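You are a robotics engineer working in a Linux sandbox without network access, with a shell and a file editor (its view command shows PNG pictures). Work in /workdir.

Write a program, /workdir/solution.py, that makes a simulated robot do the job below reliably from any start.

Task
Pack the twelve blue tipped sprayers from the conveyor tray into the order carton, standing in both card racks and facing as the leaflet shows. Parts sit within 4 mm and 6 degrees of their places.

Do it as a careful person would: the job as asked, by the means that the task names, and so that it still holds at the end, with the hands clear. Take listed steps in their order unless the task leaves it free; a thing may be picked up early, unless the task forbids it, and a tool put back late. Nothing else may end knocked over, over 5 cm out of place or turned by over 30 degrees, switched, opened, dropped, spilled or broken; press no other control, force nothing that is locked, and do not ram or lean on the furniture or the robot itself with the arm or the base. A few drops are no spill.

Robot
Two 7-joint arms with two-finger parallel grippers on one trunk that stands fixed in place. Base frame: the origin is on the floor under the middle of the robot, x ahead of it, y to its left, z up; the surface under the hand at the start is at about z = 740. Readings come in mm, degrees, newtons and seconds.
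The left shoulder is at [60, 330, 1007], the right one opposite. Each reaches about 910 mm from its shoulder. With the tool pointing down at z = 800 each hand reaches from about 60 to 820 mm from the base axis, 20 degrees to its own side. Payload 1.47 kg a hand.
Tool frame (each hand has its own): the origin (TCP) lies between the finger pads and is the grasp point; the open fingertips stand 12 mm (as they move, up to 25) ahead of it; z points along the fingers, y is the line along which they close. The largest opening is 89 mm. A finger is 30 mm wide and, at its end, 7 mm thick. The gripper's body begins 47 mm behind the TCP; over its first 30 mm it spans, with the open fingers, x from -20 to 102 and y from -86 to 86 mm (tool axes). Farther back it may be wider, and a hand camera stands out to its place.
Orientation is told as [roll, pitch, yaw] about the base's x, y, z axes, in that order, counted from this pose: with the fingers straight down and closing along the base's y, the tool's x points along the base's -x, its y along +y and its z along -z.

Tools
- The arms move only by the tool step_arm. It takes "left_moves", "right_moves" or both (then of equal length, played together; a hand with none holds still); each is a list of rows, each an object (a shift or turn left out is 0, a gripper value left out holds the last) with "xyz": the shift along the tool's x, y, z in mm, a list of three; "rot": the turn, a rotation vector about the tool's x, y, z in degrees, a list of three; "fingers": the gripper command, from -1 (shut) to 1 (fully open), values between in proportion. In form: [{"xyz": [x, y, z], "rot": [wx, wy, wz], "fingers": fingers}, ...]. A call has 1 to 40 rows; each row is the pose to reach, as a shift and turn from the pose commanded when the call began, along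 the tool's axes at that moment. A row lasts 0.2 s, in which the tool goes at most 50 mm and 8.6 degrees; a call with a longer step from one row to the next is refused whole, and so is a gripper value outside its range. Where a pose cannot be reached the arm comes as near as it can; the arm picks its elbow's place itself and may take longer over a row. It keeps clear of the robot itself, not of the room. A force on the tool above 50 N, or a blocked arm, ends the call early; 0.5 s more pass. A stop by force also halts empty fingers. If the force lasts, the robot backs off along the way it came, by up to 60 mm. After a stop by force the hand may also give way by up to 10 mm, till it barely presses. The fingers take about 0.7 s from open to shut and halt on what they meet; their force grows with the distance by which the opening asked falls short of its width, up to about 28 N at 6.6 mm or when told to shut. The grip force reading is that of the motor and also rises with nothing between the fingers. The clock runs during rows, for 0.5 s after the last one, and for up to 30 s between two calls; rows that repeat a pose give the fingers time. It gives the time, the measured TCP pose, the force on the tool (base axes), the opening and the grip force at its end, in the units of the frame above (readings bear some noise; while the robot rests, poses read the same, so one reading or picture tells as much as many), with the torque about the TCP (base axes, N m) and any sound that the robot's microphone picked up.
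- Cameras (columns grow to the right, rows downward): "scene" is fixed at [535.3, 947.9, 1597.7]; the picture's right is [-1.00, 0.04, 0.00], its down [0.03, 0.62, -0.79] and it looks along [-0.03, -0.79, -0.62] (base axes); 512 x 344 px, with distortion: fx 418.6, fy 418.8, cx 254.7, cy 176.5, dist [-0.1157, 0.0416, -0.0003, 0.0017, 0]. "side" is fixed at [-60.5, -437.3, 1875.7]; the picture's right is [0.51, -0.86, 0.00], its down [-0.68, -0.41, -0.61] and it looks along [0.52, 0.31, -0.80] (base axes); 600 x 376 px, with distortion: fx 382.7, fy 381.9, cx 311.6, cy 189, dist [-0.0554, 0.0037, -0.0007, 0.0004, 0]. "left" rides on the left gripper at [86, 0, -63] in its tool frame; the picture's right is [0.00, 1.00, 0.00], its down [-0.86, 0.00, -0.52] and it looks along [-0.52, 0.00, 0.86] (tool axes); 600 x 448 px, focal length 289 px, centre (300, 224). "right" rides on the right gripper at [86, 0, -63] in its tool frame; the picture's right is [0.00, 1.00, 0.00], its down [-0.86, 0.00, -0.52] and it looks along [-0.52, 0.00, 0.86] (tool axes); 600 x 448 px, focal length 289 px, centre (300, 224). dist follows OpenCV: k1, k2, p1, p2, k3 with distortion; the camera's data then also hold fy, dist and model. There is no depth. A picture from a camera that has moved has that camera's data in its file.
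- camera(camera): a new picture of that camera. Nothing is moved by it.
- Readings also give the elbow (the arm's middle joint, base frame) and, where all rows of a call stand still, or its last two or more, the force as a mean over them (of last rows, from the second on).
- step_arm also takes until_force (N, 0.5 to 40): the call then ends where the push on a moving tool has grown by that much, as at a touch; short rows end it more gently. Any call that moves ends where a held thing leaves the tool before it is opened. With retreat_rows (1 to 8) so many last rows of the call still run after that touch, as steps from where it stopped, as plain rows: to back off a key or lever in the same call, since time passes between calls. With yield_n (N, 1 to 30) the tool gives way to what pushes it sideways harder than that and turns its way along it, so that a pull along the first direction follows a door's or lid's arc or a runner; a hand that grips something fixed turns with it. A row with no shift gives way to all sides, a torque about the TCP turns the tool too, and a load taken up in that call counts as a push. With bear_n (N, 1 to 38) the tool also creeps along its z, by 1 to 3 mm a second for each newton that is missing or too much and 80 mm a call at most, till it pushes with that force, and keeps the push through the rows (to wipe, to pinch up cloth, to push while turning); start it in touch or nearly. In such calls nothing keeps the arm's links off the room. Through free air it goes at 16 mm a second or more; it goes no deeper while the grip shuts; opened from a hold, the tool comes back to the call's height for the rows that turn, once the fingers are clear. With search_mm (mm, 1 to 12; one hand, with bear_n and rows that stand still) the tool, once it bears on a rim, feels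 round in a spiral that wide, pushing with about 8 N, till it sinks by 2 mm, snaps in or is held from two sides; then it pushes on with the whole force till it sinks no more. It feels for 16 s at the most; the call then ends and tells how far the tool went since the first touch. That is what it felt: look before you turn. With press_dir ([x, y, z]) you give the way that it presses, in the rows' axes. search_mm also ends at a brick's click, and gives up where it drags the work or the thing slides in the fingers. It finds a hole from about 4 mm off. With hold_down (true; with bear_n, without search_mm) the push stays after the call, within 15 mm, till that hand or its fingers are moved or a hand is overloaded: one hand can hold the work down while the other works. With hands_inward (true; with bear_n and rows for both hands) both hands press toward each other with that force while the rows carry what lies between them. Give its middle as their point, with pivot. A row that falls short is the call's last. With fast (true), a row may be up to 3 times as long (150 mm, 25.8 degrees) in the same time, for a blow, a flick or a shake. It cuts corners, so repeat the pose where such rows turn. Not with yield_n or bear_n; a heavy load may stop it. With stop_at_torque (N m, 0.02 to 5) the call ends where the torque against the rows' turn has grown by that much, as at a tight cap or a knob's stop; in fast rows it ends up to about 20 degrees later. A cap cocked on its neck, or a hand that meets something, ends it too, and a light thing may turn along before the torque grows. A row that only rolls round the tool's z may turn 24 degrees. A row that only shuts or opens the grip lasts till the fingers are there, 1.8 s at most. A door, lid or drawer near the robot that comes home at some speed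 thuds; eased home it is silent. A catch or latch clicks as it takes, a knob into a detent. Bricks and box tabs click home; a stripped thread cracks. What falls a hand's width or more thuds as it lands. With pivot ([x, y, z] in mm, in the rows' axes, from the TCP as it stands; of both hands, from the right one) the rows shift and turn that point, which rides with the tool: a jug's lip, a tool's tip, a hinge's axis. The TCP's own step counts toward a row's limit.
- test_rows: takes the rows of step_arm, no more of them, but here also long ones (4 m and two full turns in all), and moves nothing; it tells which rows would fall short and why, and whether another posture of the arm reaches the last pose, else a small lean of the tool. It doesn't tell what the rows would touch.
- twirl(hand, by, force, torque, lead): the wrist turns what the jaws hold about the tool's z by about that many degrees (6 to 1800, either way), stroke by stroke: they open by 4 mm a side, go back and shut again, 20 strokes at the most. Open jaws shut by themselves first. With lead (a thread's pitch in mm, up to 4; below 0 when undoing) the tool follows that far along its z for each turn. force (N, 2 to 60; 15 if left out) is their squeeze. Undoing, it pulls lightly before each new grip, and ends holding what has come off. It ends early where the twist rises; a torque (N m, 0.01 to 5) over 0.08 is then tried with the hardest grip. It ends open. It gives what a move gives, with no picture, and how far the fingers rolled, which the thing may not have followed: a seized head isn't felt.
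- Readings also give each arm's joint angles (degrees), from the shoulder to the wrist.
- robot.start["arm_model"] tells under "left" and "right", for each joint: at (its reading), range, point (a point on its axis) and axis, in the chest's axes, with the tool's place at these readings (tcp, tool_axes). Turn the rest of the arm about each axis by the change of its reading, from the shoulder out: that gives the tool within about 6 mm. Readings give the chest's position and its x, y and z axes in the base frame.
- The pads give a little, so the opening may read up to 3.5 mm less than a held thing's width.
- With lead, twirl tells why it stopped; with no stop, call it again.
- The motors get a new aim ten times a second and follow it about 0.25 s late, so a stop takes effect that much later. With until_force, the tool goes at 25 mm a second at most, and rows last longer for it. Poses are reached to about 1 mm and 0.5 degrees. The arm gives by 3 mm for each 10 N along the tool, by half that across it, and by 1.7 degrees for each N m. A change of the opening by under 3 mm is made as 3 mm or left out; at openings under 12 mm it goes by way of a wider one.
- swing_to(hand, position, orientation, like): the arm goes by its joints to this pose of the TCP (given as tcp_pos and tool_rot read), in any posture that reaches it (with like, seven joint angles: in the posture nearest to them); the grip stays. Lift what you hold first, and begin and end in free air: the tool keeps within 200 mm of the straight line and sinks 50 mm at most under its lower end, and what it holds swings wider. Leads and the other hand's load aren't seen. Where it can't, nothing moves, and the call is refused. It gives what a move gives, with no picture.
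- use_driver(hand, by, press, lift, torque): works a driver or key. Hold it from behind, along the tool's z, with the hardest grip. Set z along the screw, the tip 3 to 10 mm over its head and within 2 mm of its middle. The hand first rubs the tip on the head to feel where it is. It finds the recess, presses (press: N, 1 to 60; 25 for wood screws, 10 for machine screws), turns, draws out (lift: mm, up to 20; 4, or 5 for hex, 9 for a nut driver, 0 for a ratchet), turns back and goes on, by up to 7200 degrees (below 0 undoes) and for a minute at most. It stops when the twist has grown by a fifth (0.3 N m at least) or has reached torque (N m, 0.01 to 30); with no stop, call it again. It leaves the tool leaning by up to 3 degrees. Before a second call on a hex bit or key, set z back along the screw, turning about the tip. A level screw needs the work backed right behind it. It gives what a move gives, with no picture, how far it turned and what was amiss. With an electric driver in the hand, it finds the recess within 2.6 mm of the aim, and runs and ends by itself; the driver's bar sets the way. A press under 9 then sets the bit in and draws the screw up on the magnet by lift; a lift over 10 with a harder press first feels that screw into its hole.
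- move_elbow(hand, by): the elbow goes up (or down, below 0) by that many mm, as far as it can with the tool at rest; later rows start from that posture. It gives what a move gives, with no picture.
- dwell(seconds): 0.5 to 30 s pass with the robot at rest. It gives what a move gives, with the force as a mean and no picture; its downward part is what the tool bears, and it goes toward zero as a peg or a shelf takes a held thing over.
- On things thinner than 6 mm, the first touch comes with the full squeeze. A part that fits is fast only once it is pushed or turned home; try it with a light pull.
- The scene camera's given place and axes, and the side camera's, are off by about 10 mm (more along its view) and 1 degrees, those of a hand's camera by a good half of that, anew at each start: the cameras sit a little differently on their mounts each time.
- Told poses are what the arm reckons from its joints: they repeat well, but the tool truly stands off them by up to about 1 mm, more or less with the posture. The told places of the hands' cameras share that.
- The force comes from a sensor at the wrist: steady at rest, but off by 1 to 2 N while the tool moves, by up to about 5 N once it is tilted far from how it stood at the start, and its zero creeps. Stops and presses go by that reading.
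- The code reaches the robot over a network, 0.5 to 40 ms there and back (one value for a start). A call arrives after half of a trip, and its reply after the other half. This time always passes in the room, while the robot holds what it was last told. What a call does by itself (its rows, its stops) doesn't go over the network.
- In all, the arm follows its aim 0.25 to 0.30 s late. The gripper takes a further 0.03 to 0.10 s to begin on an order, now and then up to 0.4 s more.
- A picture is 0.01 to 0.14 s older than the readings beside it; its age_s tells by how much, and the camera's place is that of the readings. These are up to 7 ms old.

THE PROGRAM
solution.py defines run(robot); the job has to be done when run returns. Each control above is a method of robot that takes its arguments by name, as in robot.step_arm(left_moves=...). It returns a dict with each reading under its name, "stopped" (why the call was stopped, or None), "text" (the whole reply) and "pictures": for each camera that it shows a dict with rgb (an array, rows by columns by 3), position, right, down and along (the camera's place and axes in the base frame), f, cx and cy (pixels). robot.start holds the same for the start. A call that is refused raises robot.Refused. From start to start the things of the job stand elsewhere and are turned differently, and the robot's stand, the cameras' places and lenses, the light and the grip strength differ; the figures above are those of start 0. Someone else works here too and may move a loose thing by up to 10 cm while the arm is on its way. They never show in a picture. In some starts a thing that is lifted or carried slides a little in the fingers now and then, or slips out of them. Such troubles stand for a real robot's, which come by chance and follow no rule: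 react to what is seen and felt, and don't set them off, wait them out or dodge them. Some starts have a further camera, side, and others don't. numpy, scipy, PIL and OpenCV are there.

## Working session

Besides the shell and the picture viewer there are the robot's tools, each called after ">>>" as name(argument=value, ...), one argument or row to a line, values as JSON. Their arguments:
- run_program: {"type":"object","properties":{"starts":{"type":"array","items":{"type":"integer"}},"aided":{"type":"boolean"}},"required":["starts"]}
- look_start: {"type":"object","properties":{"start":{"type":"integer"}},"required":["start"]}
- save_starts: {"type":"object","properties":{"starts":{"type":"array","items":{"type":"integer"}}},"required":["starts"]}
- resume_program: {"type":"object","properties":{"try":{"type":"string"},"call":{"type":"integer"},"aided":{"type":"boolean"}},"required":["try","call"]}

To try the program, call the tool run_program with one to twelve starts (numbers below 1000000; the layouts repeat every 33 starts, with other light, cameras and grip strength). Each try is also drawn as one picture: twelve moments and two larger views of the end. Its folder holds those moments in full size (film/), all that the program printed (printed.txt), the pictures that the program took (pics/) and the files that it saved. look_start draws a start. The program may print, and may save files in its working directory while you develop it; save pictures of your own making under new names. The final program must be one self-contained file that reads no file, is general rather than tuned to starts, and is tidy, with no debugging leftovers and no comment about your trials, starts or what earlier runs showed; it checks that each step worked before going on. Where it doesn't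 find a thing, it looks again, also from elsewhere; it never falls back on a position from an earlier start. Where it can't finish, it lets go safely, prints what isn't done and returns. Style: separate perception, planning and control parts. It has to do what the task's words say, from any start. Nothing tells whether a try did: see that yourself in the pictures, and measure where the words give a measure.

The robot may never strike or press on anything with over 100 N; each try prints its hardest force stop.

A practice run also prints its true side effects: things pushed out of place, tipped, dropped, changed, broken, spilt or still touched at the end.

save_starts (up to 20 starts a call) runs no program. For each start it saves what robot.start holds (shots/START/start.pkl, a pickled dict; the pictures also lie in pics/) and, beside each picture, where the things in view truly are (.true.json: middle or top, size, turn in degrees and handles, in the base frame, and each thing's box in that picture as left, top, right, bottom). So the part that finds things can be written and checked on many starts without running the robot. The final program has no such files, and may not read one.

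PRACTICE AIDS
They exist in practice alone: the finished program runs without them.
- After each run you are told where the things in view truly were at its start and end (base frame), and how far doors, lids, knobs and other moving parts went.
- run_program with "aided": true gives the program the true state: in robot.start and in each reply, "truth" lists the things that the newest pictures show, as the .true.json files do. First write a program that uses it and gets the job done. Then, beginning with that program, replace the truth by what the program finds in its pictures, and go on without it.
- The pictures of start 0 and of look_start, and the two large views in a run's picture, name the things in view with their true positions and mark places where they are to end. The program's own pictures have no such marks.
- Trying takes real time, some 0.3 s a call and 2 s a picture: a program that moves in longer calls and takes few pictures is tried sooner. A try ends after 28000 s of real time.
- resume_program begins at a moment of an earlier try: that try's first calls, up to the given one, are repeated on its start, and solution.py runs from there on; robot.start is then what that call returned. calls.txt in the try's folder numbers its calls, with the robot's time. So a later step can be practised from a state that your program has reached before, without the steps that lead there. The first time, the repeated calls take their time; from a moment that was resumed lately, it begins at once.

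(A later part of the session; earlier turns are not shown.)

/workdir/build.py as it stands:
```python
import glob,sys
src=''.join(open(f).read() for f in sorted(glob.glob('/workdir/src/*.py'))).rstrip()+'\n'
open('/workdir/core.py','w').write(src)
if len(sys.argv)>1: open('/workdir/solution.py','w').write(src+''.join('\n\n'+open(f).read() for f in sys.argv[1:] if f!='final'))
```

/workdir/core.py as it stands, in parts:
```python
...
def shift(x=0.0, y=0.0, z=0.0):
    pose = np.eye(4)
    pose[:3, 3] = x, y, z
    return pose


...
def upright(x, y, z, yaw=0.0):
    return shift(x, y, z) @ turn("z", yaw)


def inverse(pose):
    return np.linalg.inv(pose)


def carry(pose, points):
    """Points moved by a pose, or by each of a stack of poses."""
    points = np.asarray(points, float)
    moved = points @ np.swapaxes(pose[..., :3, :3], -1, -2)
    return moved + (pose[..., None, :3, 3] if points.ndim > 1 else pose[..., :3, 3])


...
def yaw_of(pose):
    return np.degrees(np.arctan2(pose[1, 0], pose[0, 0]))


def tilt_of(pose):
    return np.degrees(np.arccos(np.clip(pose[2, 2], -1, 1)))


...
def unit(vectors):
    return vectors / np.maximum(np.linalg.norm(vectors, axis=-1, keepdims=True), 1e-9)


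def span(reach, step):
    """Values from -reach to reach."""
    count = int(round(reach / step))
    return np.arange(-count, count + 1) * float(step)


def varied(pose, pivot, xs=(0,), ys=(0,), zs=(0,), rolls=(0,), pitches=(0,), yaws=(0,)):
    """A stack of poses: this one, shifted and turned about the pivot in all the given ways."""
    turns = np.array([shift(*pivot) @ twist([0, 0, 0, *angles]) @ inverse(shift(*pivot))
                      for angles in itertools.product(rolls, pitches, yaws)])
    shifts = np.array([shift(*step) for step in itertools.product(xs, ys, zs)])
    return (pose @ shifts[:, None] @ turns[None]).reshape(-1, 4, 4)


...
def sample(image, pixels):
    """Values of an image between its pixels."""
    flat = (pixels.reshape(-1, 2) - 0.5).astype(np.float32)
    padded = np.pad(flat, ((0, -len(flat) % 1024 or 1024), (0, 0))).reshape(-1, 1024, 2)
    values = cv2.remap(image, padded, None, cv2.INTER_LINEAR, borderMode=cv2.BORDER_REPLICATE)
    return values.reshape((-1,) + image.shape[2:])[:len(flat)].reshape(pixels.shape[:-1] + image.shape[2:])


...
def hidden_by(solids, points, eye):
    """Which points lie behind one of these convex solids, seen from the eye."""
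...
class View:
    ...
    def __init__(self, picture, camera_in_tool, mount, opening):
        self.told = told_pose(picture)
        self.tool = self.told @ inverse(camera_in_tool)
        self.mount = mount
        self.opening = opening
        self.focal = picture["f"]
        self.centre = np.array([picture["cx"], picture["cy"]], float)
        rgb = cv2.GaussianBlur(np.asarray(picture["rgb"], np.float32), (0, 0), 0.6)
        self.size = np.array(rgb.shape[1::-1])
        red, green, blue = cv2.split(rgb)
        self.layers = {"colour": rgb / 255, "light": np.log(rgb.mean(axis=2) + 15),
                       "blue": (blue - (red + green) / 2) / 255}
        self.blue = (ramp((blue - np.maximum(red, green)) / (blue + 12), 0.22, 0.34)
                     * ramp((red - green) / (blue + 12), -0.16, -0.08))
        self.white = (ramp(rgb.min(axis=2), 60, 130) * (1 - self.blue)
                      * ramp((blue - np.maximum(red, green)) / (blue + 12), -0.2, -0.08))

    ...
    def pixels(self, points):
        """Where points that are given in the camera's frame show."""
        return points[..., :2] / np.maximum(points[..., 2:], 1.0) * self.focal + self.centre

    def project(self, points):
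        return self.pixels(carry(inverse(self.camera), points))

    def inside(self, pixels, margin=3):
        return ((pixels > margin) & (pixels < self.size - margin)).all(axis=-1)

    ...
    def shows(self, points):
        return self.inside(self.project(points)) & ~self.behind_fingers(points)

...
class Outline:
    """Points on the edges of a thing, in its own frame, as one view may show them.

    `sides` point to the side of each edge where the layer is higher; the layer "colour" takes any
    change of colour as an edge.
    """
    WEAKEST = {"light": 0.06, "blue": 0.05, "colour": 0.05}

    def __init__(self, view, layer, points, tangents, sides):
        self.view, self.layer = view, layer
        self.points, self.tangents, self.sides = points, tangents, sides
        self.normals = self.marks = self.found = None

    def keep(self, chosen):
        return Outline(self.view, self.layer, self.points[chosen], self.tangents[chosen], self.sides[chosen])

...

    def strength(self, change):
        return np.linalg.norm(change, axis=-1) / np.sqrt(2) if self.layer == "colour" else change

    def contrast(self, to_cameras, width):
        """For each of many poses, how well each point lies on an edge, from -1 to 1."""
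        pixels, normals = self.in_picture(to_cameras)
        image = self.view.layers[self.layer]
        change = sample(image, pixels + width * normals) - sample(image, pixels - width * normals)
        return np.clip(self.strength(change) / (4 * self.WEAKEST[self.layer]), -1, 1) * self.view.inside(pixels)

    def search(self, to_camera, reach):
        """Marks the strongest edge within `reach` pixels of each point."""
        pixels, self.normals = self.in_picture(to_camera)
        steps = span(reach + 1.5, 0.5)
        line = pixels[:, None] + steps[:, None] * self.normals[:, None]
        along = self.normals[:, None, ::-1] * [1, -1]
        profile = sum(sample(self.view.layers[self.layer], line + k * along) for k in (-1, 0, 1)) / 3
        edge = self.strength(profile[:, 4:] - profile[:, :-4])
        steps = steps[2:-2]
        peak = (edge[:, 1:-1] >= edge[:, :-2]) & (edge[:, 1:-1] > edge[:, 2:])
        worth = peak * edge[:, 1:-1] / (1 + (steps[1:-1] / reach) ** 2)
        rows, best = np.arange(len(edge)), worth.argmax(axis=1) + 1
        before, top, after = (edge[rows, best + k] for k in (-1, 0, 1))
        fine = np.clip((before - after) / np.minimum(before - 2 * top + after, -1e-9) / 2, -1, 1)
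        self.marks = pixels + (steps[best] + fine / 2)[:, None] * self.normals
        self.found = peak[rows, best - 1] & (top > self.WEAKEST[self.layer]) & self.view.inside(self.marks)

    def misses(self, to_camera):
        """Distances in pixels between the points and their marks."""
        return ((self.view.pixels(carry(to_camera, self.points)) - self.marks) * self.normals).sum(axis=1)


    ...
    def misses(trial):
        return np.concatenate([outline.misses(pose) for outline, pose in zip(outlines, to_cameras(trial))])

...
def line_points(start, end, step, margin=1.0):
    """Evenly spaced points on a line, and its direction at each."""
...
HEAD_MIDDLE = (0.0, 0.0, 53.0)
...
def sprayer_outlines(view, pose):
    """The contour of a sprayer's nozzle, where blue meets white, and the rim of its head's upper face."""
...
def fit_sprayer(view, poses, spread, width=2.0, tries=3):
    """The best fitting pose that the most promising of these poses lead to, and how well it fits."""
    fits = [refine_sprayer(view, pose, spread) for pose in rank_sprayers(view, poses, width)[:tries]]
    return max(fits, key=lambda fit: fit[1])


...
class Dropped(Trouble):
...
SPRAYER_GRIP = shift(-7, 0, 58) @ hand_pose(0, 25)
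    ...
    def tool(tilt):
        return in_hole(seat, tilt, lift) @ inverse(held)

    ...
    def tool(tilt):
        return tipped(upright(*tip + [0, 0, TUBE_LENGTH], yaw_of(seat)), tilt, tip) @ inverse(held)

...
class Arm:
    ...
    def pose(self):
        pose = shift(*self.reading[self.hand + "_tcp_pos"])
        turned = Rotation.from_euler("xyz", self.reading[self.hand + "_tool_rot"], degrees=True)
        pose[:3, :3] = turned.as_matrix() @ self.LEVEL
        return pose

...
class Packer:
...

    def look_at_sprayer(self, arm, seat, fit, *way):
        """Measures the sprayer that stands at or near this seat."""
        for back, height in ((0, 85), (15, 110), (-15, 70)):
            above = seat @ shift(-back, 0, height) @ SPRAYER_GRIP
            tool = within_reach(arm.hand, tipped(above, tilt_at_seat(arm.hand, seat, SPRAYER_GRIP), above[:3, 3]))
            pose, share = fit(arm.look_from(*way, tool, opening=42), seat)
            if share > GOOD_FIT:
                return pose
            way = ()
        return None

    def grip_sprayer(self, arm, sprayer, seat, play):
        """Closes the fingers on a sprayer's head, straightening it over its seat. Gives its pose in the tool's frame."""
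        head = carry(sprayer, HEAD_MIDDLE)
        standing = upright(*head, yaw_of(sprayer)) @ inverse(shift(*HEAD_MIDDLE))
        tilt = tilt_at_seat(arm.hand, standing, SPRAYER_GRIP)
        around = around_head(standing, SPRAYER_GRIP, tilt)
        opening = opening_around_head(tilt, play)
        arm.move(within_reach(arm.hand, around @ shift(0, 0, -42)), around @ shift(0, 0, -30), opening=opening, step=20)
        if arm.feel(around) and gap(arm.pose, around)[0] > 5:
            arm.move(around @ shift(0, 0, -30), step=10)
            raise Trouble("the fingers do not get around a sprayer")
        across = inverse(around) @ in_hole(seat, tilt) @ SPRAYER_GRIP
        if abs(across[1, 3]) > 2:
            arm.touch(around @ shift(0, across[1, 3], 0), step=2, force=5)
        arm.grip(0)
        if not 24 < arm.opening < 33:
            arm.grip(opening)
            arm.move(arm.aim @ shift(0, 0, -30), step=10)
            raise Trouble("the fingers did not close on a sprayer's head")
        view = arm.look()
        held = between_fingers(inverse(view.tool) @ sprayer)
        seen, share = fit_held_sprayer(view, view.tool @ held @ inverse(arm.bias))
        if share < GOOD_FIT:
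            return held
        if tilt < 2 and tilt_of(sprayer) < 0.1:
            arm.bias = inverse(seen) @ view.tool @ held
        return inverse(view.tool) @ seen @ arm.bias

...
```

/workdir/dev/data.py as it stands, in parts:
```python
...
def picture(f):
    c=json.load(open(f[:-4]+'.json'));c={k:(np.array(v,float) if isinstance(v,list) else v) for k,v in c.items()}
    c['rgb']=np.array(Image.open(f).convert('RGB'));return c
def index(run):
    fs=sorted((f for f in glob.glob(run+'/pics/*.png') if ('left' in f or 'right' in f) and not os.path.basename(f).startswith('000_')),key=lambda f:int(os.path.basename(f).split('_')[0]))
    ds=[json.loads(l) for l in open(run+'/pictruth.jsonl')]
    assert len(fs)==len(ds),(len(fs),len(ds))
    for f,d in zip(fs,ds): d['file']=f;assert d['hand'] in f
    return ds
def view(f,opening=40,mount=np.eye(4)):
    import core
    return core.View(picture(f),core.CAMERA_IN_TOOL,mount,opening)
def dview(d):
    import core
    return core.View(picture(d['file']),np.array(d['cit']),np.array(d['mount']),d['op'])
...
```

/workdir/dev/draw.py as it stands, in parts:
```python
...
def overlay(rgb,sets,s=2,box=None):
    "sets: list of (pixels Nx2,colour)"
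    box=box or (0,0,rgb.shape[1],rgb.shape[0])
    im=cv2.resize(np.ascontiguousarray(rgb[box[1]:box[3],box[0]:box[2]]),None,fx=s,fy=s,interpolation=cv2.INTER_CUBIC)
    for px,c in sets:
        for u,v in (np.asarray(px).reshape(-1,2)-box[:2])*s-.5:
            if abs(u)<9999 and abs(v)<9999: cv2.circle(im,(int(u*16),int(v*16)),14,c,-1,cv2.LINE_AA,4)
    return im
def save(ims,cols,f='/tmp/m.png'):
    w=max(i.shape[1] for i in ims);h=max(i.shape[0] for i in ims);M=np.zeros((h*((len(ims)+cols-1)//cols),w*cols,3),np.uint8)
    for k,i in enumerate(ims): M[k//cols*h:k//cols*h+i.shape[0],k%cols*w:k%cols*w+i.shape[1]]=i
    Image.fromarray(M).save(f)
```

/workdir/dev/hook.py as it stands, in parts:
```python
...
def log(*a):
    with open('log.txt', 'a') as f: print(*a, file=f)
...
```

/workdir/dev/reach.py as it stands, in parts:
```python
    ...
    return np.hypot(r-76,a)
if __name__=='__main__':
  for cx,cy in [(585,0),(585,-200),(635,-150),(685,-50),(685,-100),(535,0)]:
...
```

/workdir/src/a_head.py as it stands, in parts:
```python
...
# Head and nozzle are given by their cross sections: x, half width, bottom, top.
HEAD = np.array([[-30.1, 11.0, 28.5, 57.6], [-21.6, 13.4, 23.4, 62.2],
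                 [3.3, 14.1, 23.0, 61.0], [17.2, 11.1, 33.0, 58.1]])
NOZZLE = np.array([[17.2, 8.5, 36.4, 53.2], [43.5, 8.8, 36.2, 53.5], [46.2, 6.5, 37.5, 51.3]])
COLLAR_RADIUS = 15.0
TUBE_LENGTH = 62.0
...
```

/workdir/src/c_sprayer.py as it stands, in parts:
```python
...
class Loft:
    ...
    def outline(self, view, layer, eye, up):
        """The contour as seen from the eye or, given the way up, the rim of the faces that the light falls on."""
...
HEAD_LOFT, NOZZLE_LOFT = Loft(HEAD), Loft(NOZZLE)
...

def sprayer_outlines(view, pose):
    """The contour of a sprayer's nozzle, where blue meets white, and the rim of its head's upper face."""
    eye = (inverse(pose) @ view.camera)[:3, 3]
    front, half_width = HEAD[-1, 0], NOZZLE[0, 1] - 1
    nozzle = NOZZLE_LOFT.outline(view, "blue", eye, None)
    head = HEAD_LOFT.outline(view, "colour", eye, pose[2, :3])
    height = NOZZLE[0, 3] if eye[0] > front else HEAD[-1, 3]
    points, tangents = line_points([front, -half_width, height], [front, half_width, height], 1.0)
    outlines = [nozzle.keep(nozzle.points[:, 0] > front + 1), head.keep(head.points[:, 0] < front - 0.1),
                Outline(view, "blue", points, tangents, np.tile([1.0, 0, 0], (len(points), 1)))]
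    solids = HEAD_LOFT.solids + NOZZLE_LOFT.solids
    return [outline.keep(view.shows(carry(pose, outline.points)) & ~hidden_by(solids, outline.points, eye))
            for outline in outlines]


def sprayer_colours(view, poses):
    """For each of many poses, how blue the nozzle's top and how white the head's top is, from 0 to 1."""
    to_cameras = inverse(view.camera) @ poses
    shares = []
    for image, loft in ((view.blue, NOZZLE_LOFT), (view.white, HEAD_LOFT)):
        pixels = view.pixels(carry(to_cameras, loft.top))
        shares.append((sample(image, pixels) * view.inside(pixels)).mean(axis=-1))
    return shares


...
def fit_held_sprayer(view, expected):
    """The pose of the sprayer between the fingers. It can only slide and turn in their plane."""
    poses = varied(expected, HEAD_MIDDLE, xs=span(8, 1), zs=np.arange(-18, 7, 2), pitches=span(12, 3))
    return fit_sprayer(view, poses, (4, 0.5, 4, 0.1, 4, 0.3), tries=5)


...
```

```bash
cd /workdir; cat > dev/align.py <<'EOF'
import sys,re,numpy as np
np.set_printoptions(precision=1,suppress=True,linewidth=200,sign=' ',floatmode='fixed')
def vec(s): return np.array([float(x) for x in s.replace('|',' ').split()])
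for run in sys.argv[1:]:
    L=open(run+'/log.txt').read().split('\n');R={};hand=None;stage=None
    for l in L:
        if 'find_mount' in l or 'fit_carton' in l: print(l[:170])
        m=re.match(r'\d+ t\d+ (.) (\S+) \d+ \[[^]]*\] \[([^]]*)\]',l)
        if m: hand,stage=m.group(1),m.group(2);hd=round((float(m.group(3).split(',')[2])+180)/90)*90%360
        e=re.search(r'err \[([^]]*)\]',l)
        if not e: continue
        e=vec(e.group(1))
        k='hole' if 'refit_rack' in l else 'held' if '> held' in l and 'set_down' in stage else 'seen' if 'fit_held_sp' in l and 'set_down' in stage else 'stand' if 'fit_upright' in l or 'fit_sprayer_in' in l else 'seen@grip' if 'fit_held_sp' in l and 'grip' in stage else None
        if k:
            c,s=np.cos(np.radians(hd)),np.sin(np.radians(hd));R.setdefault((hand,hd,k),[]).append([c*e[0]+s*e[1],-s*e[0]+c*e[1],e[2]])
    for k in sorted(R): print('  ',k,len(R[k]),np.mean(R[k],0),np.std(R[k],0))
EOF
python dev/align.py runs/015_start{0,7,17}
```

```text
    > find_mount 0.5s [-1.2 -0.6 -9.4 | -0.1 -0.3 0.1][-0.07, -0.32, 0.09]
    > fit_carton 0.0s [635.0 -150.2 746.0 | 0.0 0.0 -0.0][('right flap', [635.0, -253.0, 890.0]), ('left flap', [635.0, -47.0, 890.0])]
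    > find_mount 0.8s [-1.7 -1.1 -1.1 | -0.3 -0.2 -0.5][-0.33, -0.24, -0.53]
   ('l', 0, 'held') 6 [-0.7 -0.3 -0.1] [ 0.7  0.3  0.1]
   ('l', 0, 'hole') 6 [-0.4 -0.5  0.0] [ 0.2  0.3  0.0]
   ('l', 0, 'seen') 6 [-1.7 -0.3 -0.5] [ 0.3  0.3  0.1]
   ('l', 270, 'held') 6 [ 0.4 -0.4 -0.4] [ 0.7  0.2  0.2]
   ('l', 270, 'hole') 6 [ 0.4 -0.6  0.0] [ 0.1  0.2  0.0]
   ('l', 270, 'seen') 6 [-0.2 -0.5 -0.5] [ 0.6  0.3  0.2]
   ('l', 270, 'seen@grip') 12 [-0.6 -0.4 -0.7] [ 0.4  0.4  0.5]
   ('l', 270, 'stand') 18 [ 0.2 -0.6  0.0] [ 0.3  0.3  0.0]
   ('r', 0, 'seen@grip') 6 [-1.3 -0.3 -0.8] [ 0.2  0.3  0.5]
   ('r', 0, 'stand') 6 [-0.3  0.0  0.0] [ 0.3  0.4  0.0]
   ('r', 90, 'held') 6 [-0.1  0.3 -0.3] [ 0.3  0.4  0.3]
   ('r', 90, 'hole') 6 [-0.1  0.5  0.0] [ 0.4  0.2  0.0]
   ('r', 90, 'seen') 6 [-0.9  0.1 -0.5] [ 0.1  0.4  0.2]
   ('r', 90, 'stand') 6 [-0.1  0.2  0.0] [ 0.3  0.4  0.0]
    > find_mount 0.5s [-1.5 2.9 -0.3 | 0.4 -0.2 -0.7][0.42, -0.18, -0.74]
    > fit_carton 0.0s [536.4 0.2 746.0 | -0.0 -0.0 0.0][('right flap', [535.0, -103.0, 890.0])]
    > find_mount 0.8s [0.6 1.3 -10.3 | -0.6 -0.3 -0.4][-0.65, -0.25, -0.38]
   ('l', 0, 'held') 6 [-1.9 -1.8 -0.3] [ 0.4  0.4  0.2]
   ('l', 0, 'hole') 6 [-2.9  1.1  0.0] [ 0.3  0.3  0.0]
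   ('l', 0, 'seen') 6 [-1.9 -3.0  1.0] [ 0.3  0.4  0.2]
   ('l', 270, 'held') 6 [ 0.6 -1.7 -0.4] [ 0.5  0.2  0.4]
   ('l', 270, 'hole') 6 [-1.2 -1.5  0.0] [ 0.2  0.3  0.0]
   ('l', 270, 'seen') 6 [ 0.9 -2.8  0.5] [ 0.2  0.2  0.3]
   ('l', 270, 'seen@grip') 12 [ 0.7 -2.2  0.5] [ 0.3  0.5  0.6]
   ('l', 270, 'stand') 18 [ 0.6 -2.0  0.0] [ 0.3  0.5  0.0]
   ('r', 0, 'seen@grip') 6 [-0.1  0.4 -0.5] [ 0.2  0.4  0.4]
   ('r', 0, 'stand') 6 [ 0.5  0.1  0.0] [ 0.3  0.6  0.1]
   ('r', 90, 'held') 6 [ 0.3 -1.3 -0.5] [ 0.3  0.4  0.5]
   ('r', 90, 'hole') 6 [ 0.3 -0.7  0.0] [ 0.2  0.3  0.0]
   ('r', 90, 'seen') 6 [-0.2 -0.5 -0.6] [ 0.3  0.4  0.3]
   ('r', 90, 'stand') 6 [ 0.4 -0.4  0.0] [ 0.5  0.4  0.0]
    > find_mount 0.6s [-2.2 0.6 -12.7 | -0.4 -0.6 -0.4][-0.35, -0.61, -0.38]
    > fit_carton 0.0s [536.4 -51.6 746.0 | 0.0 0.0 -0.1][('right flap', [535.0, -153.0, 890.0])]
    > find_mount 0.7s [2.0 -0.6 9.0 | -0.3 0.4 0.2][-0.28, 0.45, 0.17]
   ('l', 0, 'held') 6 [-0.2 -1.4 -0.9] [ 0.4  0.2  0.3]
   ('l', 0, 'hole') 6 [-0.3 -1.5  0.0] [ 0.1  0.4  0.0]
   ('l', 0, 'seen') 6 [-1.1 -0.7 -0.6] [ 0.3  0.2  0.2]
   ('l', 270, 'held') 6 [ 0.8 -1.1 -0.2] [ 0.6  0.2  0.3]
   ('l', 270, 'hole') 6 [ 1.0 -0.5  0.0] [ 0.2  0.1  0.0]
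   ('l', 270, 'seen') 6 [ 0.4 -0.4  0.2] [ 0.4  0.2  0.3]
   ('l', 270, 'seen@grip') 12 [ 0.3  0.1  0.1] [ 0.2  0.3  0.4]
   ('l', 270, 'stand') 18 [ 0.9 -0.0  0.0] [ 0.2  0.4  0.0]
   ('r', 0, 'seen@grip') 6 [-0.1 -1.6 -0.4] [ 0.3  0.2  0.2]
   ('r', 0, 'stand') 6 [ 0.7 -1.1  0.0] [ 0.3  0.3  0.0]
   ('r', 90, 'held') 6 [-0.6 -2.0 -0.4] [ 0.6  0.2  0.2]
   ('r', 90, 'hole') 6 [-1.2 -1.7  0.0] [ 0.4  0.3  0.0]
   ('r', 90, 'seen') 6 [-1.5 -2.1  0.1] [ 0.5  0.2  0.2]
   ('r', 90, 'stand') 6 [-1.2 -1.6  0.0] [ 0.5  0.3  0.0]
```

```bash
cd /workdir; for s in 0 7 17; do grep -B2 "SLID" runs/015_start$s/log.txt | grep -E "PIC|fit_held" | cut -c1-200 | sed "s/^/$s: /"; done
```

```text
0: 366 PIC left look<look_from<bring_over<put
0:     > fit_held_sprayer 0.1s [599.5 -106.1 995.2 | 0.1 -0.9 -89.8] q 0.73 err [-0.5 -1.1 -1.7] yaw 0.2 tilt 0.9/0 vs expected [1.8 0.0 -1.2 | 0.0 -2.0 -0.0]
0: 368 PIC left look<look_from<thread_tube<put
0:     > fit_held_sprayer 0.1s [597.8 -188.6 897.0 | 0.3 3.1 -89.8] q 0.81 err [-0.1  0.4 -0.5] yaw 0.2 tilt 3.1/2 vs expected [-1.6 -0.0 1.4 | -0.0 1.9 0.0]
0: 464 PIC left look<look_from<bring_over<put
0:     > fit_held_sprayer 0.1s [502.5 -103.4 992.2 | -0.1 3.9 -90.0] q 0.71 err [-0.5  0.6 -0.4] yaw 0.0 tilt 3.9/3 vs expected [-1.7 0.1 -5.1 | 0.0 2.9 0.1]
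0: 466 PIC left look<look_from<thread_tube<put
0:     > fit_held_sprayer 0.1s [502.5 -189.3 889.1 | -0.2 2.0 -89.8] q 0.83 err [-0.5 -1.3 -0.2] yaw 0.2 tilt 2.0/3 vs expected [-0.5 -0.1 -6.6 | 0.0 1.0 0.4]
7: 132 PIC right look<look_from<thread_tube<put
7:     > fit_held_sprayer 0.1s [669.5 42.4 894.5 | -0.3 -0.6 90.2] q 0.76 err [ 0.5 -0.6 -2.4] yaw 0.2 tilt 0.7/0 vs expected [-0.1 0.1 -1.8 | 0.0 -2.0 -0.3]
7: 134 PIC right look<look_from<thread_tube<put
7:     > fit_held_sprayer 0.1s [668.9 42.9 898.3 | -0.1 3.2 90.2] q 0.77 err [-0.2 -0.2 -1.1] yaw 0.2 tilt 3.2/2 vs expected [0.1 -0.0 1.7 | -0.0 1.9 -0.2]
7: 469 PIC left look<set_down<put<pack_sprayer
7:     > fit_held_sprayer 0.1s [497.0 -39.1 830.9 | -0.4 0.7 -89.2] q 0.78 err [-2.9 -1.1  0.8] yaw -0.2 tilt 0.8/0 vs expected [0.9 -0.1 0.2 | 0.0 -1.0 0.1]
17: 295 PIC right look<look_from<bring_over<put
17:     > fit_held_sprayer 0.1s [571.7 -99.8 997.5 | 0.0 -0.3 90.6] q 0.76 err [ 2.6 -0.8  0.6] yaw -0.4 tilt 0.3/1 vs expected [0.9 -0.1 0.2 | 0.0 -1.1 0.1]
17: 337 PIC right look<look_from<bring_over<put
17:     > fit_held_sprayer 0.1s [573.3 -195.4 998.2 | 0.4 0.4 89.9] q 0.79 err [ 2.3 -1.4  0.2] yaw -0.1 tilt 0.6/1 vs expected [1.0 -0.0 0.2 | -0.0 -1.1 -0.1]
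```

```bash
cd /workdir; cat > dev/t_held.py <<'EOF'
import sys,re; sys.path[:0]=['.','dev']
from core import *; from data import *; import draw
def logged(run,n,key='fit_held_sprayer'):
    L=open(run+'/log.txt').read().split('\n');k=next(i for i,l in enumerate(L) if l.startswith('%d PIC'%n))
    l=next(l for l in L[k:] if key in l);v=[float(x) for x in re.search(r'\[([^]]*)\]',l).group(1).replace('|',' ').split()]
    p=shift(*v[:3]);p[:3,:3]=Rotation.from_euler('xyz',v[3:],degrees=True).as_matrix();return p
if __name__=='__main__':
  ims=[]
  for a in sys.argv[1:]:
    run,n=a.split(':');run='runs/'+run;n=int(n);d=at(run,n);v=dview(d);p=logged(run,n);S=[]
    for o in sprayer_outlines(v,p):
        tc=inverse(v.camera)@p;o.search(tc,2);g=o.found&(abs(o.misses(tc))<.8);px=v.project(carry(p,o.points));S+=[(px[g],(0,255,0)),(px[~g],(255,0,0))]
    ims.append(draw.overlay(picture(d['file'])['rgb'],S,3.6,(245,170,365,440)))
  draw.save(ims,len(ims))
EOF
python dev/t_held.py 015_start0:366 015_start0:368 015_start7:132 015_start17:295
```

```text
(no output)
```

View /tmp/m.png

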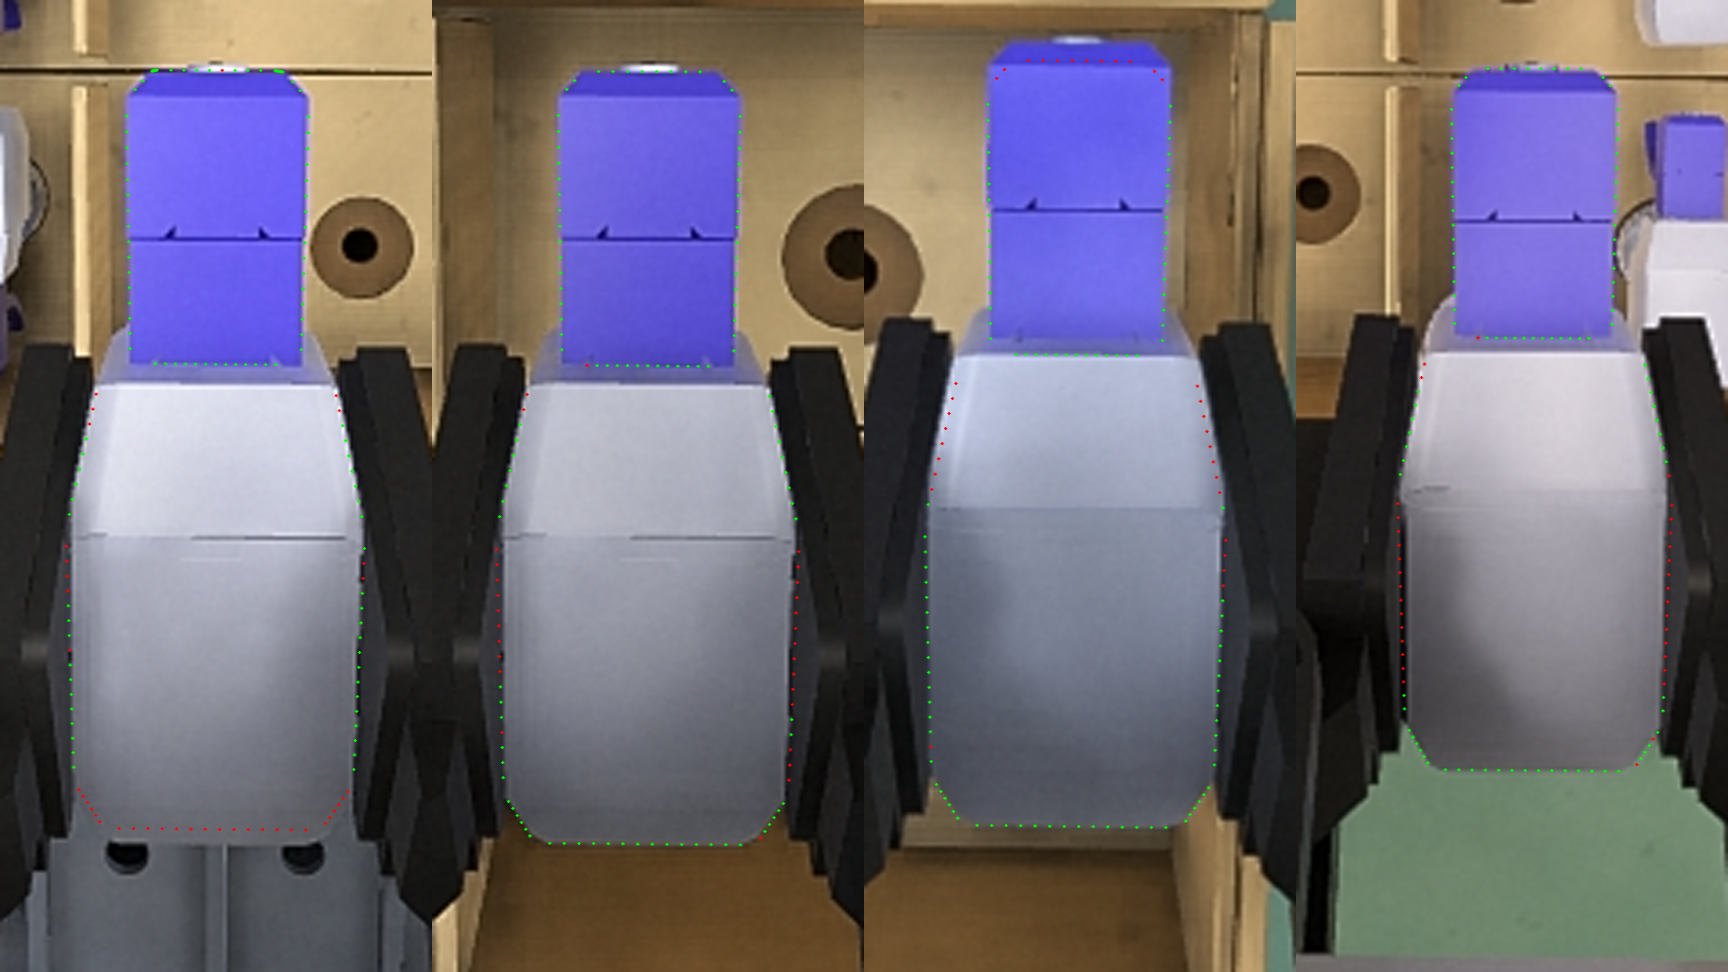

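```bash
cd /workdir; python - <<'EOF'
p='src/b_vision.py';s=open(p).read()
s=s.replace('''    `sides` point to the side of each edge where the layer is higher; the layer "colour" takes any
    change of colour as an edge.
    """
    WEAKEST = {"light": 0.06, "blue": 0.05, "colour": 0.05}
''','''    `sides` point to the side of each edge where the layer is higher. The layer "colour" takes any
    change of colour as an edge, and "seam" a thin dark line.
    """
    WEAKEST = {"light": 0.06, "blue": 0.05, "colour": 0.05, "seam": 0.03}
''')
s=s.replace('''    def strength(self, change):
        return np.linalg.norm(change, axis=-1) / np.sqrt(2) if self.layer == "colour" else change
''','''    def strength(self, before, middle, after):
        if self.layer == "seam":
            return np.minimum(before, after) - middle
        return np.linalg.norm(after - before, axis=-1) / np.sqrt(2) if self.layer == "colour" else after - before
''')
s=s.replace('''        change = sample(image, pixels + width * normals) - sample(image, pixels - width * normals)
        return np.clip(self.strength(change) / (4 * self.WEAKEST[self.layer]), -1, 1) * self.view.inside(pixels)
''','''        edge = self.strength(*(sample(image, pixels + k * width * normals) for k in (-1, 0, 1)))
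        return np.clip(edge / (4 * self.WEAKEST[self.layer]), -1, 1) * self.view.inside(pixels)
''')
s=s.replace("edge = self.strength(profile[:, 4:] - profile[:, :-4])","edge = self.strength(profile[:, :-4], profile[:, 2:-2], profile[:, 4:])")
s=s.replace('''        self.layers = {"colour": rgb / 255, "light": np.log(rgb.mean(axis=2) + 15),
                       "blue": (blue - (red + green) / 2) / 255}''','''        light = np.log(rgb.mean(axis=2) + 15)
        self.layers = {"colour": rgb / 255, "light": light, "seam": light, "blue": (blue - (red + green) / 2) / 255}''')
s=s.replace("return np.minimum(before, after) - middle","return (before + after) / 2 - middle")
open(p,'w').write(s)
EOF
python build.py; cat > dev/hand_ba.py <<'EOF'
import sys,time; sys.path[:0]=['.','dev']
from core import *; from data import *; import draw; from t_held import logged
np.set_printoptions(precision=2,suppress=True,linewidth=170)
S=[]
for run in ['runs/014_start3','runs/015_start0','runs/015_start7','runs/015_start17']:
    D=index(run)
    for a,b in zip(D,D[1:]):
        if 'look_at_sprayer' in a['tag'] and any('grip_sprayer' in t for t in b['tag']):
            p=logged(run,a['n'],'> fit_')
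            if tilt_of(p)<.1: S.append((run,b['hand'],dview(b),p))
S=S[::2];print(len(S))
# segments: (layer, (x,y,z) a, b by param names, side)
P=dict(tx=46.2,tw=6.5,tz=51.3,cx=43.5,cw=8.8,cz=53.5,sx=30.3,sz=53.3,jx=17.2,jw=8.5,jz=53.2,fx=17.2,fw=11.1,fz=58.1,hx=3.3,hw=14.1,hz=61,h2w=13.8,bx=-19,bw=13.4,bz=62.2,rx=-21.6,rw=10.8,rz=62.2)
K=list(P);x0=np.array([P[k] for k in K]);sp=np.array([.03 if k[-1]=='z' else 1.5 for k in K]);sp[K.index('cx')]=.02;sp[K.index('cw')]=.02
def segs(x):
    q=dict(zip(K,x));pt=lambda n,w=None:np.array([q[n+'x'],q[n+'w'] if w is None else w,q[n+'z']]);m=np.array([1,-1,1]);R=[]
    for lay,n,w,sd in (('blue','t',5.5,-1),('light','c',7,-1),('seam','s',7.5,1),('blue','j',7.5,1),('light','f',9,-1),('colour','h',11,1),('colour','r',9.5,1)):
        R.append((lay,pt(n,w),pt(n,w)*m,[sd,0,0],12))
    for k in (np.ones(3),m):
        for lay,a,b,n in (('blue',pt('t'),pt('c'),2),('blue',pt('c'),pt('j'),16),('colour',pt('f'),pt('h'),9),('colour',pt('h',q['h2w']),pt('b'),14),('colour',pt('b'),pt('r'),3)):
            R.append((lay,a*k,b*k,[0,-k[1],0],n))
    return R
def pts(x): return [a+((np.arange(n)+1)/(n+1))[:,None]*(b-a) for _,a,b,_,n in segs(x)]
x=np.zeros(len(K));T=np.zeros((len(S),4))
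def tc(i,t): return inverse(S[i][2].camera)@S[i][3]@upright(*t)
for i in range(len(S)):
    p,_=fit_sprayer(S[i][2],varied(S[i][3],HEAD_MIDDLE,xs=span(2,1),ys=span(2,1),zs=span(2,1)),(3,3,3,0,0,1));e=inverse(S[i][3])@p;T[i]=[*e[:3,3],yaw_of(e)]
for reach in (3,3,2,2,1.5,1.5,1.5):
    G=segs(x0+x);PP=pts(x0+x);H=np.diag(1/sp**2);g=H@x;keep=[];rs=[]
    for i,(run,h,v,p) in enumerate(S):
        O=[Outline(v,l,q,np.tile(unit(b-a),(n,1)),np.tile(np.array(sd,float),(n,1))) for (l,a,b,sd,n),q in zip(G,PP)]
        for o in O:o.search(tc(i,T[i]),reach)
        mk,nr,f=(np.concatenate([getattr(o,a) for o in O]) for a in('marks','normals','found'))
        res=lambda x,t:((v.pixels(carry(tc(i,t),np.vstack(pts(x0+x))))-mk)*nr).sum(1)
        r=res(x,T[i]);A=np.column_stack([(res(x+.01*e,T[i])-r)/.01 for e in np.eye(len(x))]);B=np.column_stack([(res(x,T[i]+.01*e)-r)/.01 for e in np.eye(4)])
        w=f/(1+(r/max(.35,reach/4))**2);C=np.linalg.inv(B.T@(w[:,None]*B)+1e-3*np.eye(4));AB=A.T@(w[:,None]*B)
        H=H+A.T@(w[:,None]*A)-AB@C@AB.T;g=g+A.T@(w*r)-AB@C@B.T@(w*r);keep.append((C,B.T@(w*r),AB));rs.append(np.where(f,r,np.nan))
    dx=-np.linalg.solve(H,g);x+=dx
    for i,(C,b,AB) in enumerate(keep): T[i]-=C@(b+AB.T@dx)
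print({k:round(float(v),2) for k,v in zip(K,x0+x)})
rs=np.array(rs);own=np.concatenate([[k]*g[4] for k,g in enumerate(G)])
for key in sorted({s[:2] for s in S}):
    m=[s[:2]==key for s in S];print(key,'T',T[m].mean(0),'\n   res',np.array([np.nanmedian(rs[m][:,own==k]) for k in range(12)]),'\n   ok ',np.array([(abs(rs[m][:,own==k])<.8).mean() for k in range(12)]))
EOF
python dev/hand_ba.py 2>&1 | grep -v Warn
```

```text
  m=[s[:2]==key for s in S];print(key,'T',T[m].mean(0),'\n   res',np.array([np.nanmedian(rs[m][:,own==k]) for k in range(12)]),'\n   ok ',np.array([(abs(rs[m][:,own==k])<.8).mean() for k in range(12)]))
33
{'tx': 45.8, 'tw': 6.53, 'tz': 51.3, 'cx': 43.5, 'cw': 8.8, 'cz': 53.5, 'sx': 29.76, 'sz': 53.3, 'jx': 17.14, 'jw': 8.44, 'jz': 53.2, 'fx': 16.78, 'fw': 11.45, 'fz': 58.1, 'hx': 3.33, 'hw': 13.92, 'hz': 61.0, 'h2w': 13.38, 'bx': -19.95, 'bw': 13.16, 'bz': 62.2, 'rx': -20.52, 'rw': 10.64, 'rz': 62.2}
('runs/014_start3', 'left') T [ 0.92  0.69  0.99 -0.32] 
   res [ 0.1  -0.08 -0.01  0.    0.02  0.05   nan -0.06  0.15 -0.03 -0.07  1.66] 
   ok  [1.   1.   0.92 1.   1.   0.75 0.   1.   1.   0.97 1.   0.  ]
('runs/015_start0', 'left') T [ 0.62 -0.42  0.46 -0.04] 
   res [ 0.08  0.01 -0.06 -0.03 -0.09  0.07   nan -0.02 -0.06 -0.1  -0.07   nan] 
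   ok  [1.   1.   0.97 0.97 1.   0.92 0.   1.   1.   1.   1.   0.  ]
('runs/015_start0', 'right') T [ 0.49 -0.09  0.21  0.29] 
   res [ 0.03  0.07 -0.    0.05 -0.16 -0.07 -0.25 -0.06 -0.07 -0.05  0.01 -0.6 ] 
   ok  [1.   1.   1.   1.   1.   0.74 0.12 1.   1.   1.   1.   0.11]
('runs/015_start17', 'left') T [0.46 0.2  0.9  0.14] 
   res [-0.01  0.01 -0.02  0.    0.    0.08   nan -0.02  0.01 -0.05 -0.02   nan] 
   ok  [1.   0.99 1.   0.99 1.   0.86 0.   1.   1.   0.99 0.99 0.  ]
('runs/015_start7', 'left') T [ 1.57 -1.13  1.3   0.14] 
   res [-0.07 -0.03 -0.02  0.12  0.08 -0.1    nan -0.09 -0.01  0.05  0.1    nan] 
   ok  [1.   1.   0.74 1.   1.   0.93 0.   1.   1.   1.   1.   0.  ]
('runs/015_start7', 'right') T [0.49 0.26 0.34 0.11] 
   res [-0.01  0.15  0.29  0.15 -0.04 -0.34   nan -0.05 -0.01 -0.09  0.11   nan] 
   ok  [1.   1.   0.96 1.   1.   0.79 0.   1.   1.   1.   1.   0.  ]
```

```bash
cd /workdir; sed -i 's/bx=-19,bw=13.4,bz=62.2,rx=-21.6,rw=10.8,rz=62.2/bx=-21.6,bw=13.2,bz=62.2,rx=-30.1,rw=11,rz=57.6/' dev/hand_ba.py; python dev/hand_ba.py 2>&1 | grep -v Warn
```

```text
33
{'tx': 45.8, 'tw': 6.53, 'tz': 51.3, 'cx': 43.5, 'cw': 8.8, 'cz': 53.5, 'sx': 29.77, 'sz': 53.3, 'jx': 17.15, 'jw': 8.44, 'jz': 53.2, 'fx': 16.79, 'fw': 11.45, 'fz': 58.1, 'hx': 3.34, 'hw': 13.91, 'hz': 61.0, 'h2w': 13.36, 'bx': -22.03, 'bw': 13.16, 'bz': 62.2, 'rx': -30.49, 'rw': 10.62, 'rz': 57.6}
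('runs/014_start3', 'left') T [ 0.91  0.69  0.95 -0.32] 
   res [ 0.13 -0.05  0.    0.06 -0.02  0.14 -0.06 -0.01  0.18 -0.02 -0.05 -0.1 ] 
   ok  [1.   1.   0.92 1.   1.   0.71 1.   1.   1.   0.97 1.   1.  ]
('runs/015_start0', 'left') T [ 0.61 -0.41  0.43 -0.05] 
   res [ 0.1   0.03 -0.06  0.05 -0.11  0.13 -0.09 -0.01 -0.01 -0.04 -0.05  0.01] 
   ok  [1.   1.   0.97 1.   1.   0.89 1.   1.   1.   1.   1.   1.  ]
('runs/015_start0', 'right') T [ 0.5  -0.07  0.34  0.27] 
   res [-0.    0.05 -0.01  0.03 -0.08 -0.25  0.02 -0.07 -0.08 -0.08 -0.05  0.2 ] 
   ok  [1.   1.   1.   1.   1.   0.74 1.   1.   1.   1.   1.   1.  ]
('runs/015_start17', 'left') T [0.46 0.2  0.88 0.15] 
   res [-0.01  0.02 -0.02  0.06 -0.02  0.2  -0.06  0.01  0.03 -0.03  0.06 -0.27] 
   ok  [1.   0.99 1.   0.99 1.   0.84 0.95 1.   1.   0.99 0.99 1.  ]
('runs/015_start7', 'left') T [ 1.58 -1.13  1.63  0.14] 
   res [-0.18 -0.07 -0.05 -0.11  0.24 -0.4   0.22 -0.17 -0.05  0.   -0.01  0.23] 
   ok  [0.96 1.   0.74 1.   1.   0.83 1.   1.   1.   1.   1.   1.  ]
('runs/015_start7', 'right') T [0.49 0.26 0.34 0.11] 
   res [-0.01  0.15  0.31  0.17 -0.05 -0.29 -0.04 -0.03  0.03 -0.08  0.12 -0.01] 
   ok  [1.   1.   0.96 1.   1.   0.79 1.   1.   1.   1.   1.   1.  ]
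```

```bash
cd /workdir; python - <<'EOF'
p='src/a_head.py';s=open(p).read()
a=s.index("HEAD = np.array");b=s.index("COLLAR_RADIUS")
s=s[:a]+'''HEAD = np.array([[-30.5, 10.6, 28.5, 57.6], [-22.0, 13.2, 23.4, 62.2], [2.6, 13.4, 23.0, 61.0],
                 [3.6, 13.9, 23.0, 60.95], [16.8, 11.45, 33.0, 58.1]])
NOZZLE = np.array([[16.8, 8.45, 36.4, 53.2], [43.5, 8.8, 36.2, 53.5], [45.8, 6.5, 37.5, 51.3]])
# Lines across its top that show from close by: kind of edge, x, z, half length.
SPRAYER_LINES = (("light", 43.5, 53.5, 7), ("seam", 29.8, 53.3, 7.5), ("light", 16.8, 58.1, 9),
                 ("colour", 3.35, 61.0, 11))
'''+s[b:]
open(p,'w').write(s)
p='src/c_sprayer.py';s=open(p).read()
a=s.index("def sprayer_outlines");b=s.index("def sprayer_colours")
s=s[:a]+'''def cross_line(view, layer, x, z, half_length, side):
    points, tangents = line_points([x, -half_length, z], [x, half_length, z], half_length / 6)
    return Outline(view, layer, points, tangents, np.tile([side, 0.0, 0.0], (len(points), 1)))


def sprayer_outlines(view, pose):
    """The contour of a sprayer's nozzle, the rim of its head's upper face, and the lines across them."""
    eye = (inverse(pose) @ view.camera)[:3, 3]
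    front = HEAD[-1, 0]
    nozzle = NOZZLE_LOFT.outline(view, "blue", eye, None)
    head = HEAD_LOFT.outline(view, "colour", eye, pose[2, :3])
    blue_ends = (front + 0.35, NOZZLE[0, 3]) if eye[0] > front else (front, HEAD[-1, 3])
    outlines = [nozzle.keep(nozzle.points[:, 0] > front + 1), head.keep(head.points[:, 0] < front - 0.1),
                cross_line(view, "blue", *blue_ends, NOZZLE[0, 1] - 1, 1)]
    if np.linalg.norm(eye - HEAD_MIDDLE) < 140:
        outlines += [cross_line(view, *line, -1) for line in SPRAYER_LINES]
    solids = HEAD_LOFT.solids + NOZZLE_LOFT.solids
    return [outline.keep(view.shows(carry(pose, outline.points))
                         & ~hidden_by(solids, outline.points + [0, 0, 0.2], eye)) for outline in outlines]


'''+s[b:]
s=s.replace("return fit_sprayer(view, poses, (4, 0.5, 4, 0.1, 4, 0.3), tries=5)","return fit_sprayer(view, poses, (4, 1, 4, 0.1, 4, 0.5), tries=5)")
open(p,'w').write(s)
EOF
python build.py; cat > dev/t_hand2.py <<'EOF'
import sys,time; sys.path[:0]=['.','dev']
from core import *; from data import *
np.set_printoptions(precision=1,suppress=True,linewidth=170,sign=' ',floatmode='fixed')
for run in sys.argv[1:]:
    rows={'left':[],'right':[]};out=[];t0=time.time();n=0
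    for d in index(run):
        tags=' '.join(d['tag'])
        if not 26<d['op']<30 or 'sprayer' not in tags and 'put' not in tags: continue
        v=dview(d);p,q=fit_held_sprayer(v,v.tool@inverse(SPRAYER_GRIP));e=SPRAYER_GRIP@inverse(v.tool)@p;n+=1
        r=np.r_[carry(e,HEAD_MIDDLE)-HEAD_MIDDLE,np.degrees(np.arctan2(-e[2,0],e[0,0]))]
        if 'grip_sprayer' in tags: r0=r;rows[d['hand']].append(np.r_[r,q]);dif=[]
        else:
            t=min((t for t in d['truth'] if 'blue' in t['name']),key=lambda t:np.linalg.norm(np.array(t['centre'])-p[:3,3]))
            if np.linalg.norm((r-r0)[:3])>.7 or abs(r-r0)[3]>.5 or q<.7: print('   ',d['n'],d['tag'][1:3],r-r0,'q %.2f tilt %.1f/%d'%(q,tilt_of(p),t['tilt']))
            else: out.append(r-r0)
    print(run,n,'%.2fs'%((time.time()-t0)/n),[(h,np.mean(r,0),np.std(r,0)) for h,r in rows.items()],'\n  diff',np.round(np.mean(out,0),2).tolist(),np.round(np.std(out,0),2).tolist())
EOF
python dev/t_hand2.py runs/015_start{0,7,17} runs/014_start3
```

```text
    464 ['look_from', 'bring_over'] [ 0.7 -0.1 -5.5  2.7] q 0.95 tilt 2.5/3
    466 ['look_from', 'thread_tube'] [  1.1  -0.0 -12.2   6.1] q 0.91 tilt 3.0/3
    468 ['look_from', 'thread_tube'] [  1.1  -0.0 -12.2   6.1] q 0.91 tilt 2.0/2
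    471 ['set_down', 'put'] [  1.1  -0.0 -12.1   5.9] q 0.94 tilt 1.9/2
runs/015_start0 74 0.19s [('left', array([ 1.0, -0.1,  0.3, -0.1,  1.0]), array([ 0.3,  0.1,  0.2,  0.1,  0.0])), ('right', array([ 1.6, -0.2,  0.7,  0.0,  1.0]), array([ 0.6,  0.1,  0.8,  0.2,  0.0]))] 
  diff [-0.06, 0.02, -0.08, 0.06] [0.08, 0.02, 0.08, 0.2]
runs/015_start7 74 0.18s [('left', array([ 0.7, -1.2,  0.9,  0.4,  1.0]), array([ 0.3,  0.1,  0.4,  0.2,  0.0])), ('right', array([-0.3,  0.8, -0.3,  0.0,  1.0]), array([ 0.5,  0.1,  0.4,  0.2,  0.0]))] 
  diff [-0.03, -0.03, -0.1, 0.01] [0.04, 0.04, 0.09, 0.17]
runs/015_start17 72 0.20s [('left', array([ 0.3,  0.7,  0.8, -0.0,  1.0]), array([ 0.6,  0.0,  0.6,  0.1,  0.0])), ('right', array([ 0.3, -0.3,  1.5,  0.1,  1.0]), array([ 0.5,  0.1,  0.5,  0.1,  0.0]))] 
  diff [-0.02, -0.02, -0.04, -0.03] [0.03, 0.02, 0.07, 0.17]
    177 ['thread_tube', 'put'] [ 0.4 -0.1 -2.5  1.4] q 0.95 tilt 0.2/0
    182 ['set_down', 'put'] [ 0.4 -0.0 -2.5  1.4] q 0.95 tilt 1.2/1
    201 ['look_from', 'bring_over'] [ 0.5  0.1 -7.8  3.8] q 0.86 tilt 1.2/1
    203 ['look_from', 'bring_over'] [ 0.4  0.1 -7.7  3.9] q 0.87 tilt 3.0/3
    205 ['look_from', 'bring_over'] [ 0.5  0.1 -7.7  3.8] q 0.89 tilt 3.6/4
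    208 ['thread_tube', 'put'] [ 0.5  0.1 -7.7  3.7] q 0.86 tilt 0.7/0
    213 ['set_down', 'put'] [ 0.4  0.1 -7.7  4.1] q 0.92 tilt 2.0/2
    427 ['thread_tube', 'put'] [-0.1  0.0 -0.0  0.8] q 0.94 tilt 0.7/2
runs/014_start3 71 0.21s [('left', array([ 0.1, -0.4,  0.5,  0.3,  1.0]), array([ 0.5,  0.1,  0.3,  0.1,  0.0])), ('right', array([-0.6, -0.6,  0.3, -0.1,  0.9]), array([ 0.3,  0.2,  0.7,  0.2,  0.0]))] 
  diff [-0.08, 0.01, -0.13, 0.08] [0.06, 0.04, 0.09, 0.27]
```

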